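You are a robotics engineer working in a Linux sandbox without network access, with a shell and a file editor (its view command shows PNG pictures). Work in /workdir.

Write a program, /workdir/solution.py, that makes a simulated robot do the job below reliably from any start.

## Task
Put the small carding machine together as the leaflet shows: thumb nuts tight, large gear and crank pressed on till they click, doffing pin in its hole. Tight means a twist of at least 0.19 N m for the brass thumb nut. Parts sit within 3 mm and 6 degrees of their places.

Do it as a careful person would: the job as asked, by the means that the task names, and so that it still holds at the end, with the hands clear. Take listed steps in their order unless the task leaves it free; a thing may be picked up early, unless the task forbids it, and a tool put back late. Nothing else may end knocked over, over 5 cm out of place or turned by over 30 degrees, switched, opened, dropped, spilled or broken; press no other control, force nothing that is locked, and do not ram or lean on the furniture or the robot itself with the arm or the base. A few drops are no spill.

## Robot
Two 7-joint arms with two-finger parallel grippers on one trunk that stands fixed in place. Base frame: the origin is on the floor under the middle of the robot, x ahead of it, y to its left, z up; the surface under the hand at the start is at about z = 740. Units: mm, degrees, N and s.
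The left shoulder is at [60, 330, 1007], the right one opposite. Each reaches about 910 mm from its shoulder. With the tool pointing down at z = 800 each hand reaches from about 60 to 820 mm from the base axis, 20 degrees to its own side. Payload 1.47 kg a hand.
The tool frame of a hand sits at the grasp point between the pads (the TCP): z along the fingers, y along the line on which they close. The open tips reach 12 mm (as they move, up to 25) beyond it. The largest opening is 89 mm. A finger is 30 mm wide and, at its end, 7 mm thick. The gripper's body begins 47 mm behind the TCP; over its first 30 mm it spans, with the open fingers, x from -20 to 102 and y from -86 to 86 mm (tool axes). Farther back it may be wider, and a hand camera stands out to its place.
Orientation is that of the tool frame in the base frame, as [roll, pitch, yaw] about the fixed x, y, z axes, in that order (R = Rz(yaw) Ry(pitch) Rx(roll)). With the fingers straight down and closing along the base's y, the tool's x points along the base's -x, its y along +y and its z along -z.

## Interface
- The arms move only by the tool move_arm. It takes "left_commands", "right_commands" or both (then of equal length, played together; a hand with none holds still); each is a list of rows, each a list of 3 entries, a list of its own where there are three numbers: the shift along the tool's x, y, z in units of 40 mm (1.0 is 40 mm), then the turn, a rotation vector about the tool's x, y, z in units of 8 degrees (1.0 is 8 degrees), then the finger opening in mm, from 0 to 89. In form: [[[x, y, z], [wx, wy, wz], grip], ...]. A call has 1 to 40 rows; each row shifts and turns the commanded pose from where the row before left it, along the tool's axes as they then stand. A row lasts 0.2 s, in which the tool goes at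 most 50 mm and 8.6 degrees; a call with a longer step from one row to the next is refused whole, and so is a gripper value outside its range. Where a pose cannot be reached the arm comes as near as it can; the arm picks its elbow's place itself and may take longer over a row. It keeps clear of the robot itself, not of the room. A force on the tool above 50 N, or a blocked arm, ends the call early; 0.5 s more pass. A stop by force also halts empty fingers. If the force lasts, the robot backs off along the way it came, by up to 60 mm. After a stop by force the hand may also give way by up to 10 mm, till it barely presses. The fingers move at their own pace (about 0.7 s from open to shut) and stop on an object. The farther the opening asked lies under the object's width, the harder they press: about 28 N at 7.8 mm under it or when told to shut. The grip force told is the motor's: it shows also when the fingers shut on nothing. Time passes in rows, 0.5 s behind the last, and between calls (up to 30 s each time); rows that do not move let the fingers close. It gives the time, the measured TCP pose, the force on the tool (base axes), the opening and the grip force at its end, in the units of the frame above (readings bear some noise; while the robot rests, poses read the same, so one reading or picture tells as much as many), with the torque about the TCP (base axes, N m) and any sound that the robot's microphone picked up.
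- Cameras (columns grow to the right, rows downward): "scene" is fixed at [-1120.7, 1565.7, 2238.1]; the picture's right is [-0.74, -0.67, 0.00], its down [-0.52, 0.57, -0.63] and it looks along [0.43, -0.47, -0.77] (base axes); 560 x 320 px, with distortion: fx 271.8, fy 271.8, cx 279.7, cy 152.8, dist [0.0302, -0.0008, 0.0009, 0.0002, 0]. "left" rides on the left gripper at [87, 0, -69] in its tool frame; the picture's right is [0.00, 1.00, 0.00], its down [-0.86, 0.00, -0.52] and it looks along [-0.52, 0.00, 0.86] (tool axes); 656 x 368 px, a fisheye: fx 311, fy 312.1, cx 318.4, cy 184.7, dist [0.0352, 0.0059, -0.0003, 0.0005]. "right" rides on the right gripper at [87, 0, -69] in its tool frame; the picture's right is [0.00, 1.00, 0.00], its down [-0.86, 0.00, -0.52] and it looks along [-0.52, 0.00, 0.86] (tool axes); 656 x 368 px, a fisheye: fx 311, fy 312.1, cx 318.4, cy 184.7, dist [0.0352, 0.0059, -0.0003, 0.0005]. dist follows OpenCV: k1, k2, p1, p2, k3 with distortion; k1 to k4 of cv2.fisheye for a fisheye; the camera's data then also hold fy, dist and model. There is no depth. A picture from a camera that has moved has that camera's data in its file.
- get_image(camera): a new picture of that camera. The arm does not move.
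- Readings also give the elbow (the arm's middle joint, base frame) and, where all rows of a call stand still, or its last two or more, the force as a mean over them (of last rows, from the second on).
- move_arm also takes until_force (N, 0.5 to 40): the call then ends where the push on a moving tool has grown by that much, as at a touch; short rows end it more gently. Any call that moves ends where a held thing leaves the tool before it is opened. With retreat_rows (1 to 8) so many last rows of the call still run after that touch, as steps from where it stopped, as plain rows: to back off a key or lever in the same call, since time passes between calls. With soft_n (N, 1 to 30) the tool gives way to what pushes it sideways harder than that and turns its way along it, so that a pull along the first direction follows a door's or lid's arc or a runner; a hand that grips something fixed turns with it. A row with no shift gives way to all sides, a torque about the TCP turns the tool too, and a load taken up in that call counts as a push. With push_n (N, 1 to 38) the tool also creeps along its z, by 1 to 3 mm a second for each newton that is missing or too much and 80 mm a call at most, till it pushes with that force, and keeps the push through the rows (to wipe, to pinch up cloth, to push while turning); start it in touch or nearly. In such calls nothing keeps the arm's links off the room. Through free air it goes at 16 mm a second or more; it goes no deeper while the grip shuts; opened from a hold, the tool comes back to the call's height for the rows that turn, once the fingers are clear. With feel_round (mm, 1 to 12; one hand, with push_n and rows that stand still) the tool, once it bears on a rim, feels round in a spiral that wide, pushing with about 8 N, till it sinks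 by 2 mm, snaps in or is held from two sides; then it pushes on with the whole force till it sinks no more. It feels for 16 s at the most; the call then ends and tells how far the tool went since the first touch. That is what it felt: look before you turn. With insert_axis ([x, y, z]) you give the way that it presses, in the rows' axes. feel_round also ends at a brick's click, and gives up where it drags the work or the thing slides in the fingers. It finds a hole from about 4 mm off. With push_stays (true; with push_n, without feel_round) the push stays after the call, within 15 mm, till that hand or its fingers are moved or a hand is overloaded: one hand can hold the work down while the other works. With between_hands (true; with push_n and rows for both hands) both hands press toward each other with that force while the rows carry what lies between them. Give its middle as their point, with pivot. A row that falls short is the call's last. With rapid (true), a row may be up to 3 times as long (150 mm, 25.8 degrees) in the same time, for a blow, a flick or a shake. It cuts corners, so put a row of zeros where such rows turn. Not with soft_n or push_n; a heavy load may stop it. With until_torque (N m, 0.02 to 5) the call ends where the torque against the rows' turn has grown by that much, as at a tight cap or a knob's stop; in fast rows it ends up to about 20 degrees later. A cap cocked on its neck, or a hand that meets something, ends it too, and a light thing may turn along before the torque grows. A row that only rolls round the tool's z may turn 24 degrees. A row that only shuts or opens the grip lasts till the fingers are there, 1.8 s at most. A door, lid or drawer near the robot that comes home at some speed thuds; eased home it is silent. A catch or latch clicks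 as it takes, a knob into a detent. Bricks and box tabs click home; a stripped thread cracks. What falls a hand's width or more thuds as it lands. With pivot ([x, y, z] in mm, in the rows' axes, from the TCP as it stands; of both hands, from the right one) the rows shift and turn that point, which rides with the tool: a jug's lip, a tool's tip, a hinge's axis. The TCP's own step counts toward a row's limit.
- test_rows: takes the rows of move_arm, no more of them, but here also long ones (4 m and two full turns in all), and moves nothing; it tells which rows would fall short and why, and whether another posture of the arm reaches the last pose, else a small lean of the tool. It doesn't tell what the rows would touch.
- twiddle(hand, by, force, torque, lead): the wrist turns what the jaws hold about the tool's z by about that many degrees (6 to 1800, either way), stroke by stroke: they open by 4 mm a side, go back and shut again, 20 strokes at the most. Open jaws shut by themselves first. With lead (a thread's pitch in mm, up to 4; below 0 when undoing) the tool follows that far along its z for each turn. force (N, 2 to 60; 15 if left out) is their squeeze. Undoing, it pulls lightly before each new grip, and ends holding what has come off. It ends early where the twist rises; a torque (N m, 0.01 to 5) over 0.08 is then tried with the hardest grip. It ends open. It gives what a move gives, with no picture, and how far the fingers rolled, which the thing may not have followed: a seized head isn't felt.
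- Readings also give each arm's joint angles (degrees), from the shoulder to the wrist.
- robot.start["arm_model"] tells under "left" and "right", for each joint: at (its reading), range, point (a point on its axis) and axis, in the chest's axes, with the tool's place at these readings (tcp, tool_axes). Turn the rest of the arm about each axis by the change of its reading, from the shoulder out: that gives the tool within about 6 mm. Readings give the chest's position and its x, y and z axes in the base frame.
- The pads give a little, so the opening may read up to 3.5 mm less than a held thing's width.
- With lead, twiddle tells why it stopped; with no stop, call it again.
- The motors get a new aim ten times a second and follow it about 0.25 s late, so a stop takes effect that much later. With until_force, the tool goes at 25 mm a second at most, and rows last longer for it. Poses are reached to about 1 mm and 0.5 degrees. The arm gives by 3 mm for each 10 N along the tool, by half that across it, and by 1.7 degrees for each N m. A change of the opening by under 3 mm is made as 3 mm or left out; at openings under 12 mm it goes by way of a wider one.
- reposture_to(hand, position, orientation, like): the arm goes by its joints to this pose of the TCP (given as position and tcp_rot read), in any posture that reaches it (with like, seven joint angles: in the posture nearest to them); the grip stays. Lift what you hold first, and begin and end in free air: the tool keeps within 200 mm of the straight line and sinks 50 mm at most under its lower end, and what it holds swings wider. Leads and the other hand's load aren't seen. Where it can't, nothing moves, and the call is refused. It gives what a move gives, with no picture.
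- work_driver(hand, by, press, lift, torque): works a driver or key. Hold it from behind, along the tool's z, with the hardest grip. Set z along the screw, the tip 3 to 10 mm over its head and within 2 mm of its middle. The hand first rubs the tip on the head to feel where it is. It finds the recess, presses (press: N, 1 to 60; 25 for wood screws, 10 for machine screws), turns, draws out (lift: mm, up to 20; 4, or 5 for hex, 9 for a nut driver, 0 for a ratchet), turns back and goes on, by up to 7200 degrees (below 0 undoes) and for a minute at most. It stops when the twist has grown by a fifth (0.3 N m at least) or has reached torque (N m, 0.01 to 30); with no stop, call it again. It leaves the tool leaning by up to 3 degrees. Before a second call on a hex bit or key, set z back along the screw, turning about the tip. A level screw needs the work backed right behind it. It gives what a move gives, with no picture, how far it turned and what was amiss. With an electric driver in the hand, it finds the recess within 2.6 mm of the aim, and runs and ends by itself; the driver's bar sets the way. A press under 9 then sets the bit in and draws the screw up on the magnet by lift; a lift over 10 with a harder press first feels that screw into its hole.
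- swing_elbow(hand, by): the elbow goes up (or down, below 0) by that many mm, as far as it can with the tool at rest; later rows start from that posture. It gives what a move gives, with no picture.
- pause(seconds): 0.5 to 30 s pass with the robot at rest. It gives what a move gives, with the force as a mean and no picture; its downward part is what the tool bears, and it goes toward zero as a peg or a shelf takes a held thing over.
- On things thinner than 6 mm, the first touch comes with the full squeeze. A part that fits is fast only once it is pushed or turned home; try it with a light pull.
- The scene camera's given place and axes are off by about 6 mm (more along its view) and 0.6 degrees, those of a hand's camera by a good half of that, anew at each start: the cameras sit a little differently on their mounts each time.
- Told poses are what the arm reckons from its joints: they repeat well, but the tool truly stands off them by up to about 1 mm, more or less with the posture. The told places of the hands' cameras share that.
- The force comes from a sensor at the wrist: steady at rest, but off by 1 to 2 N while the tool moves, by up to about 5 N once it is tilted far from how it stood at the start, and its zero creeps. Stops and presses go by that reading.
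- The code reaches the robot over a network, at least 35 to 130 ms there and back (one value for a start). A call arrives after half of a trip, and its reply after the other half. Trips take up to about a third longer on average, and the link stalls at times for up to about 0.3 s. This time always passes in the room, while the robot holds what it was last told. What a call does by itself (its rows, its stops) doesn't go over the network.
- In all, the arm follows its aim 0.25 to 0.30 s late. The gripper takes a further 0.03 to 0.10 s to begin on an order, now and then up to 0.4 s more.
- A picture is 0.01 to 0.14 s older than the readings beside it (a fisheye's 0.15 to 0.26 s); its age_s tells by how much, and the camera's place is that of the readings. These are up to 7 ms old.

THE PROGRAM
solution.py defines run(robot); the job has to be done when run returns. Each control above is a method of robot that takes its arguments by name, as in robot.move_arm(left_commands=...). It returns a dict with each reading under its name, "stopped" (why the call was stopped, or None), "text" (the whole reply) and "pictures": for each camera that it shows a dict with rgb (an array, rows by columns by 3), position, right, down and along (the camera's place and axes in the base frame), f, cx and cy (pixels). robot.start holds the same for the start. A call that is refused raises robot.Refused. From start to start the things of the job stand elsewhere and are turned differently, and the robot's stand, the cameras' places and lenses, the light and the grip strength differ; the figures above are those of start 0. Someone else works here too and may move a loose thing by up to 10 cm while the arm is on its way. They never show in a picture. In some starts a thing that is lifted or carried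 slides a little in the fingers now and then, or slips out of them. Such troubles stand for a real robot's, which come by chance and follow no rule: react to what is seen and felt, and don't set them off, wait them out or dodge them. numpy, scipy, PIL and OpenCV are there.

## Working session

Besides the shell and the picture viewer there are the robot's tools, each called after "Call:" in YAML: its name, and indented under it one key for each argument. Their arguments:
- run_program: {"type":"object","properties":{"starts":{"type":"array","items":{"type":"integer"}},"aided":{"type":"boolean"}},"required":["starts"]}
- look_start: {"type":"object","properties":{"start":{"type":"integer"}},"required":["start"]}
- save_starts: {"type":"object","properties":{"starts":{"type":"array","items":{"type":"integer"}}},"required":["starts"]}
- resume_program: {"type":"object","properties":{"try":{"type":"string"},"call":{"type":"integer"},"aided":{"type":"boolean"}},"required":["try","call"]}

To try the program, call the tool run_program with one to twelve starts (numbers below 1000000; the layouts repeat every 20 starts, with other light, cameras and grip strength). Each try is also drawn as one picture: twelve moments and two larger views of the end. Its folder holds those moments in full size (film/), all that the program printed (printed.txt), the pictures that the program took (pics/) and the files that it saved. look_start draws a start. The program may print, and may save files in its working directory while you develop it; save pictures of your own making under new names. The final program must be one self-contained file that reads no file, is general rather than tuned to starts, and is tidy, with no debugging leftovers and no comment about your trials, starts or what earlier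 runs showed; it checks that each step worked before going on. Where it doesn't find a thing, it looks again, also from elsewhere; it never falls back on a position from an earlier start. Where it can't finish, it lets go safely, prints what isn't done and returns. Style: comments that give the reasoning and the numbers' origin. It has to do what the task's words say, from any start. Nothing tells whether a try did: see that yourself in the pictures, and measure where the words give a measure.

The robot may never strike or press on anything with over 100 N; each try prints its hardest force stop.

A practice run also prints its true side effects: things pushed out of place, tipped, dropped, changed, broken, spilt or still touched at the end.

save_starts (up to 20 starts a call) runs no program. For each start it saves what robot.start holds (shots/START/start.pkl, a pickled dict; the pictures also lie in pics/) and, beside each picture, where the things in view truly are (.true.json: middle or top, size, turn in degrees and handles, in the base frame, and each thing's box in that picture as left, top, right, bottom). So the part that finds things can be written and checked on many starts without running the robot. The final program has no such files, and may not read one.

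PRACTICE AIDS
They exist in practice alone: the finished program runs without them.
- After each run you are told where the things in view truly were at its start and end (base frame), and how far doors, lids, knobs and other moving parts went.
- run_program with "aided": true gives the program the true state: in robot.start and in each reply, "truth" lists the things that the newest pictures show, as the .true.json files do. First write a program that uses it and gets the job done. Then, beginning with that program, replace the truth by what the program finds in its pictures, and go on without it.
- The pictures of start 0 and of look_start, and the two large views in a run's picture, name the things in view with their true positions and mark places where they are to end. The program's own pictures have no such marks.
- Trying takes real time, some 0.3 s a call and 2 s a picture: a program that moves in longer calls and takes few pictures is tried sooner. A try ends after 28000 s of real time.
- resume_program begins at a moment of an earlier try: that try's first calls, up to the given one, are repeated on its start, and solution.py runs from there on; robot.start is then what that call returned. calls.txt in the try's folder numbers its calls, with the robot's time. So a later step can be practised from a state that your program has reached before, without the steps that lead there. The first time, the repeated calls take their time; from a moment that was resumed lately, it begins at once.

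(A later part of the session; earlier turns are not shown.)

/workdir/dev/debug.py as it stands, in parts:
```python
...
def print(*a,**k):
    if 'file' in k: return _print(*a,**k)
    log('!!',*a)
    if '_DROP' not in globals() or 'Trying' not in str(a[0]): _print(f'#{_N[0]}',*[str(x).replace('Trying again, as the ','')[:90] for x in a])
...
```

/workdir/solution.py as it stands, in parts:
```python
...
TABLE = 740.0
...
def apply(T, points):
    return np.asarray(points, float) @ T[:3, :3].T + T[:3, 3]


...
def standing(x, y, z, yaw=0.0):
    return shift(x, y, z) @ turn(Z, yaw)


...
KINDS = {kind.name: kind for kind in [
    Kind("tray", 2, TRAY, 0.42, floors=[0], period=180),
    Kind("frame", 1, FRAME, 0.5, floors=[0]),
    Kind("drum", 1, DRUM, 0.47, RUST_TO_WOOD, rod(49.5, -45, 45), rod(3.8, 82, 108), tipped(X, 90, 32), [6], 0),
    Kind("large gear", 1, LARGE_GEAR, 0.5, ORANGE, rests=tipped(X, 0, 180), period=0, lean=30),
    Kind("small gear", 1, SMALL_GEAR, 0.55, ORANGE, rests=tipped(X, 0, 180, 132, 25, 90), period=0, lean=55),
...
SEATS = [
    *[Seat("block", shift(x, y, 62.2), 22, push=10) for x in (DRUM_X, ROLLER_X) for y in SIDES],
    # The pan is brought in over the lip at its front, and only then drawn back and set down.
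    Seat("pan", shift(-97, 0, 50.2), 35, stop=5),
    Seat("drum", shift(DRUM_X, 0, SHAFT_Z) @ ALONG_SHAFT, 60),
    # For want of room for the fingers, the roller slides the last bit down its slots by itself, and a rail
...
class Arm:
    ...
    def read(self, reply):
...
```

View /workdir/tmp/end0.png

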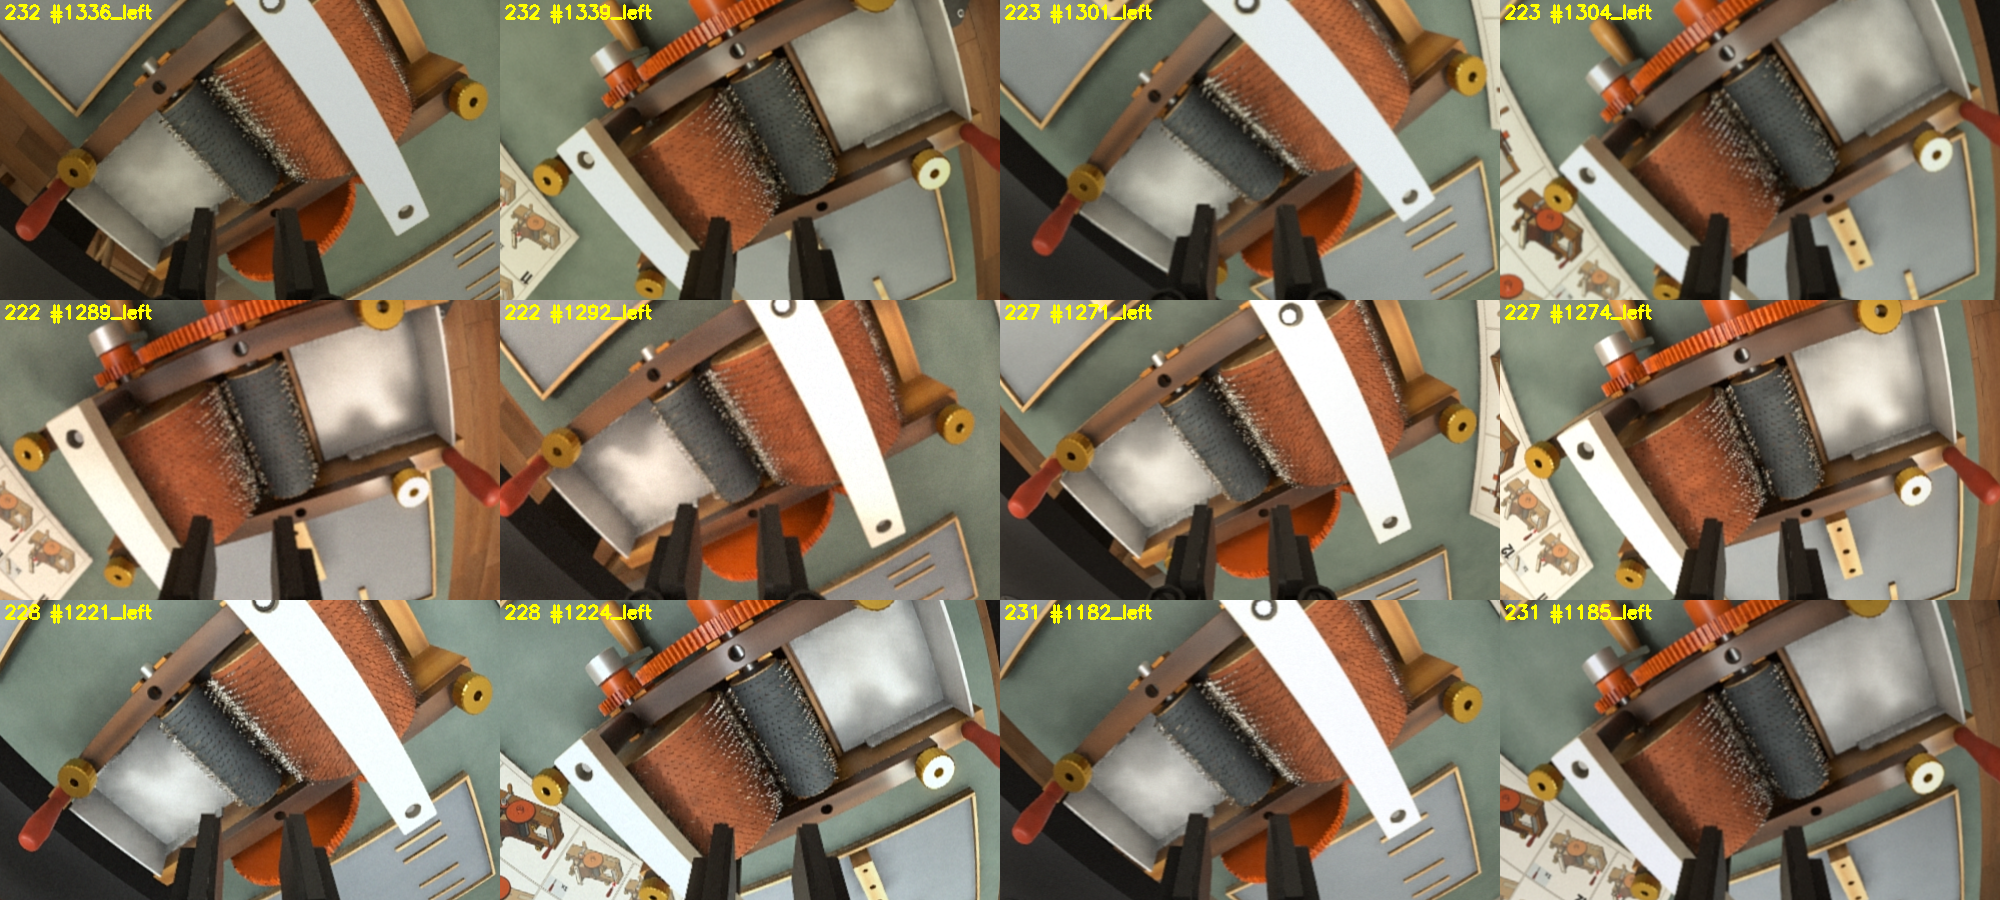

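View /workdir/tmp/end1.png

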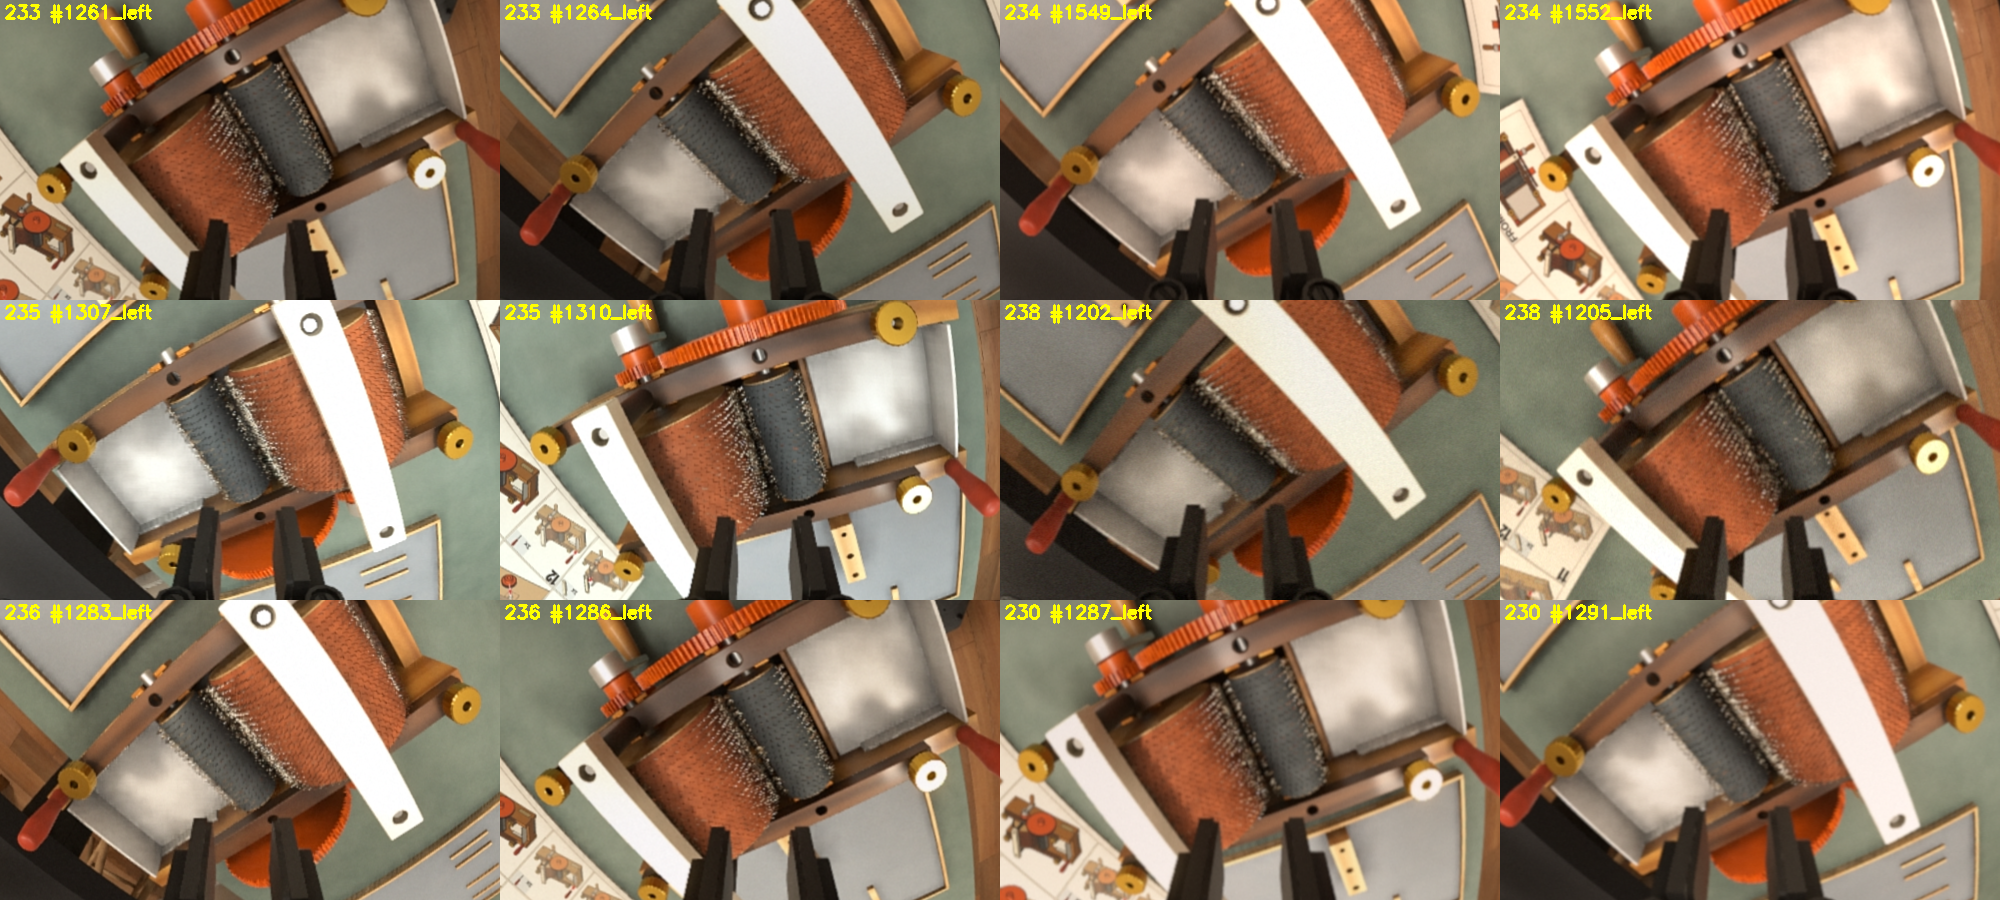

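```bash
cd /workdir && cat > tmp/meas.py <<'EOF'
import numpy as np
exec(open('solution.py').read())
# true end middles as reported: frame (x, y, turn), then the parts
E={232:((544,-13,-2),dict(block=[(527,49,813),(606,47,813),(523,-73,813)],pan=[(446,-10,811)],roller=[(525,-19,818)],drum=[(603,-29,818)],rail=[(563,-74,830),(567,47,830)],post=[(606,46,861),(603,-75,861)],sg=[(600,-98,818)],brush=[(604,-15,887)],pin=[(403,53,828)],nut=[(447,52,845),(443,-70,845)])),
223:((442,65,5),dict(block=[(418,124,813),(497,131,813),(429,2,813)],pan=[(345,56,811)],roller=[(424,56,818)],drum=[(503,56,818)],rail=[(457,128,830),(468,6,830)],post=[(497,131,861),(507,9,861)],sg=[(509,-13,818)],brush=[(502,70,887)],pin=[(295,112,828)],nut=[(576,138,845),(350,-5,845)])),
222:((523,98,-1),dict(block=[(582,36,813),(505,159,813),(503,37,813)],pan=[(426,98,811)],roller=[(504,91,818)],drum=[(583,83,818)],rail=[(543,37,830),(545,159,830)],post=[(582,38,861),(584,159,861)],sg=[(581,14,818)],brush=[(583,98,887)],pin=[(380,160,828)],nut=[(662,36,845),(423,38,845)])),
227:((503,93,-1),dict(block=[(486,155,813),(564,154,813),(483,32,813)],pan=[(405,94,811)],roller=[(484,86,818)],drum=[(563,78,818)],rail=[(525,154,830),(524,32,830)],post=[(563,32,861),(565,154,861)],sg=[(561,9,818)],brush=[(564,93,887)],pin=[(362,157,828)],nut=[(644,152,845),(405,156,845)])),
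228:((460,59,1),dict(block=[(439,120,813),(518,122,813),(442,-2,813)],pan=[(362,56,811)],roller=[(441,52,818)],drum=[(520,46,818)],rail=[(479,121,830),(482,-1,830)],post=[(522,-1,861),(519,123,861)],sg=[(522,-22,818)],brush=[(521,61,887)],pin=[(316,117,828)],nut=[(362,-4,845),(359,118,845)])),
231:((484,56,1),dict(block=[(464,117,813),(543,119,813),(465,-5,813)],pan=[(386,54,811)],roller=[(465,49,818)],drum=[(544,43,818)],rail=[(504,-4,830),(504,118,830)],post=[(544,118,861),(544,-4,861)],sg=[(545,-26,818)],brush=[(544,58,887)],pin=[(339,115,828)],nut=[(384,116,845),(386,-6,845)])),
233:((515,24,1),dict(block=[(576,-36,813),(497,-38,813),(495,85,813)],pan=[(417,21,811)],roller=[(496,16,818)],drum=[(575,11,818)],rail=[(537,-37,830),(534,85,830)],post=[(574,86,861),(577,-36,861)],sg=[(576,-58,818)],brush=[(575,25,887)],pin=[(370,81,828)],nut=[(414,83,845),(653,88,845)])),
234:((483,68,1),dict(block=[(465,6,813),(463,129,813),(542,131,813)],pan=[(385,65,811)],roller=[(464,60,818)],drum=[(543,55,818)],rail=[(504,7,830),(502,129,830)],post=[(542,130,861),(544,8,861)],sg=[(544,-14,818)],brush=[(543,69,887)],pin=[(338,125,828)],nut=[(624,11,845),(621,133,845)])),
235:((509,104,-4),dict(block=[(495,166,813),(574,161,813),(487,44,813)],pan=[(412,110,811)],roller=[(490,98,818)],drum=[(568,85,818)],rail=[(526,42,830),(534,163,830)],post=[(574,160,861),(565,39,861)],sg=[(562,16,818)],brush=[(570,100,887)],pin=[(370,175,828)],nut=[(406,50,845),(653,155,845)])),
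238:((486,-10,1),dict(block=[(545,53,813),(468,-71,813),(466,51,813)],pan=[(388,-12,811)],roller=[(467,-17,818)],drum=[(546,-23,818)],rail=[(507,-70,830),(505,52,830)],post=[(545,52,861),(547,-69,861)],sg=[(546,-92,818)],brush=[(546,-8,887)],pin=[(342,49,828)],nut=[(385,49,845),(624,54,845)])),
236:((553,-9,0),dict(block=[(534,52,813),(613,52,813),(534,-70,813)],pan=[(455,-10,811)],roller=[(534,-16,818)],drum=[(613,-24,818)],rail=[(573,52,830),(574,-70,830)],post=[(613,52,861),(613,-70,861)],sg=[(612,-92,818)],brush=[(613,-9,887)],pin=[(409,52,828)],nut=[(693,52,845),(693,-70,845)])),
230:((498,81,-1),dict(block=[(557,19,813),(480,143,813),(478,20,813)],pan=[(400,82,811)],roller=[(479,74,818)],drum=[(558,66,818)],rail=[(517,19,830),(519,141,830)],post=[(556,19,861),(559,141,861)],sg=[(557,-3,818)],brush=[(558,80,887)],pin=[(356,144,828)],nut=[(637,18,845),(398,21,845)]))}
for s,((x,y,a),P) in E.items():
    F=standing(x,y,TABLE,a); w=[]
    for n,L in P.items():
        n={'sg':'small gear'}.get(n,n); k=KINDS[n]
        G=np.array([apply(F@t.T,(k.shape.low+k.shape.high)/2) for t in SEATS if t.name==n])
        w+=[(round(float(np.linalg.norm(G-p,axis=1).min()),1),n) for p in L]
    print(s,sorted(w)[-2:])
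EOF
python3 tmp/meas.py
echo ---; grep -n -i "open(\|pickle\|truth\|debug\|todo\|trial\|start [0-9]\|earlier run\|layout\|imwrite\|sleep" solution.py; grep -n "print(" solution.py; awk 'length>120' solution.py | wc -l
python3 - <<'EOF'
import ast,re
s=open('/workdir/solution.py').read(); t=ast.parse(s); N=set()
for n in ast.walk(t):
    if isinstance(n,(ast.FunctionDef,ast.ClassDef)): N.add(n.name)
    if isinstance(n,ast.Name) and n.id.isupper(): N.add(n.id)
    if isinstance(n,(ast.Import,ast.ImportFrom)): N|={a.asname or a.name for a in n.names}
print('unused:',[n for n in N if len(re.findall(r'\b'+re.escape(n)+r'\b',s))<2])
EOF
cmp solution.py runs/032_start230/solution.py && echo "solution.py is the file that ran"; cat runs/032_start*/printed.txt | grep -c "left the tool\|left the fingers"; grep -l "left the tool\|left the fingers" runs/032_start*/printed.txt
```

```text
232 [(1.4, 'small gear'), (1.6, 'post')]
223 [(1.5, 'nut'), (2.1, 'pin')]
222 [(1.9, 'pin'), (2.0, 'post')]
227 [(1.8, 'pin'), (1.9, 'brush')]
228 [(1.9, 'small gear'), (2.0, 'post')]
231 [(1.5, 'brush'), (1.7, 'rail')]
233 [(1.7, 'pan'), (1.8, 'pin')]
234 [(1.8, 'pin'), (1.9, 'nut')]
235 [(1.3, 'block'), (1.7, 'brush')]
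238 [(1.5, 'brush'), (1.7, 'small gear')]
236 [(1.3, 'small gear'), (1.4, 'pan')]
230 [(1.2, 'pan'), (1.2, 'pin')]
---
818:            seen = picture.shows_of(grid, self.others) * self.room.is_open(picture.behind(grid))
858:        if self.room and not self.room.is_open(thing.middle) or sum(
943:    def is_open(self, points):
2443:                print(f"Trying again, as {trouble}.")
2456:        print("The carding machine is put together.")
2458:        print(f"Stopped, as {trouble}. Not done: {', '.join(name for name, _ in steps)}.")
0
unused: ['run']
solution.py is the file that ran
11
runs/032_start222/printed.txt
runs/032_start223/printed.txt
runs/032_start232/printed.txt
runs/032_start234/printed.txt
runs/032_start235/printed.txt
```

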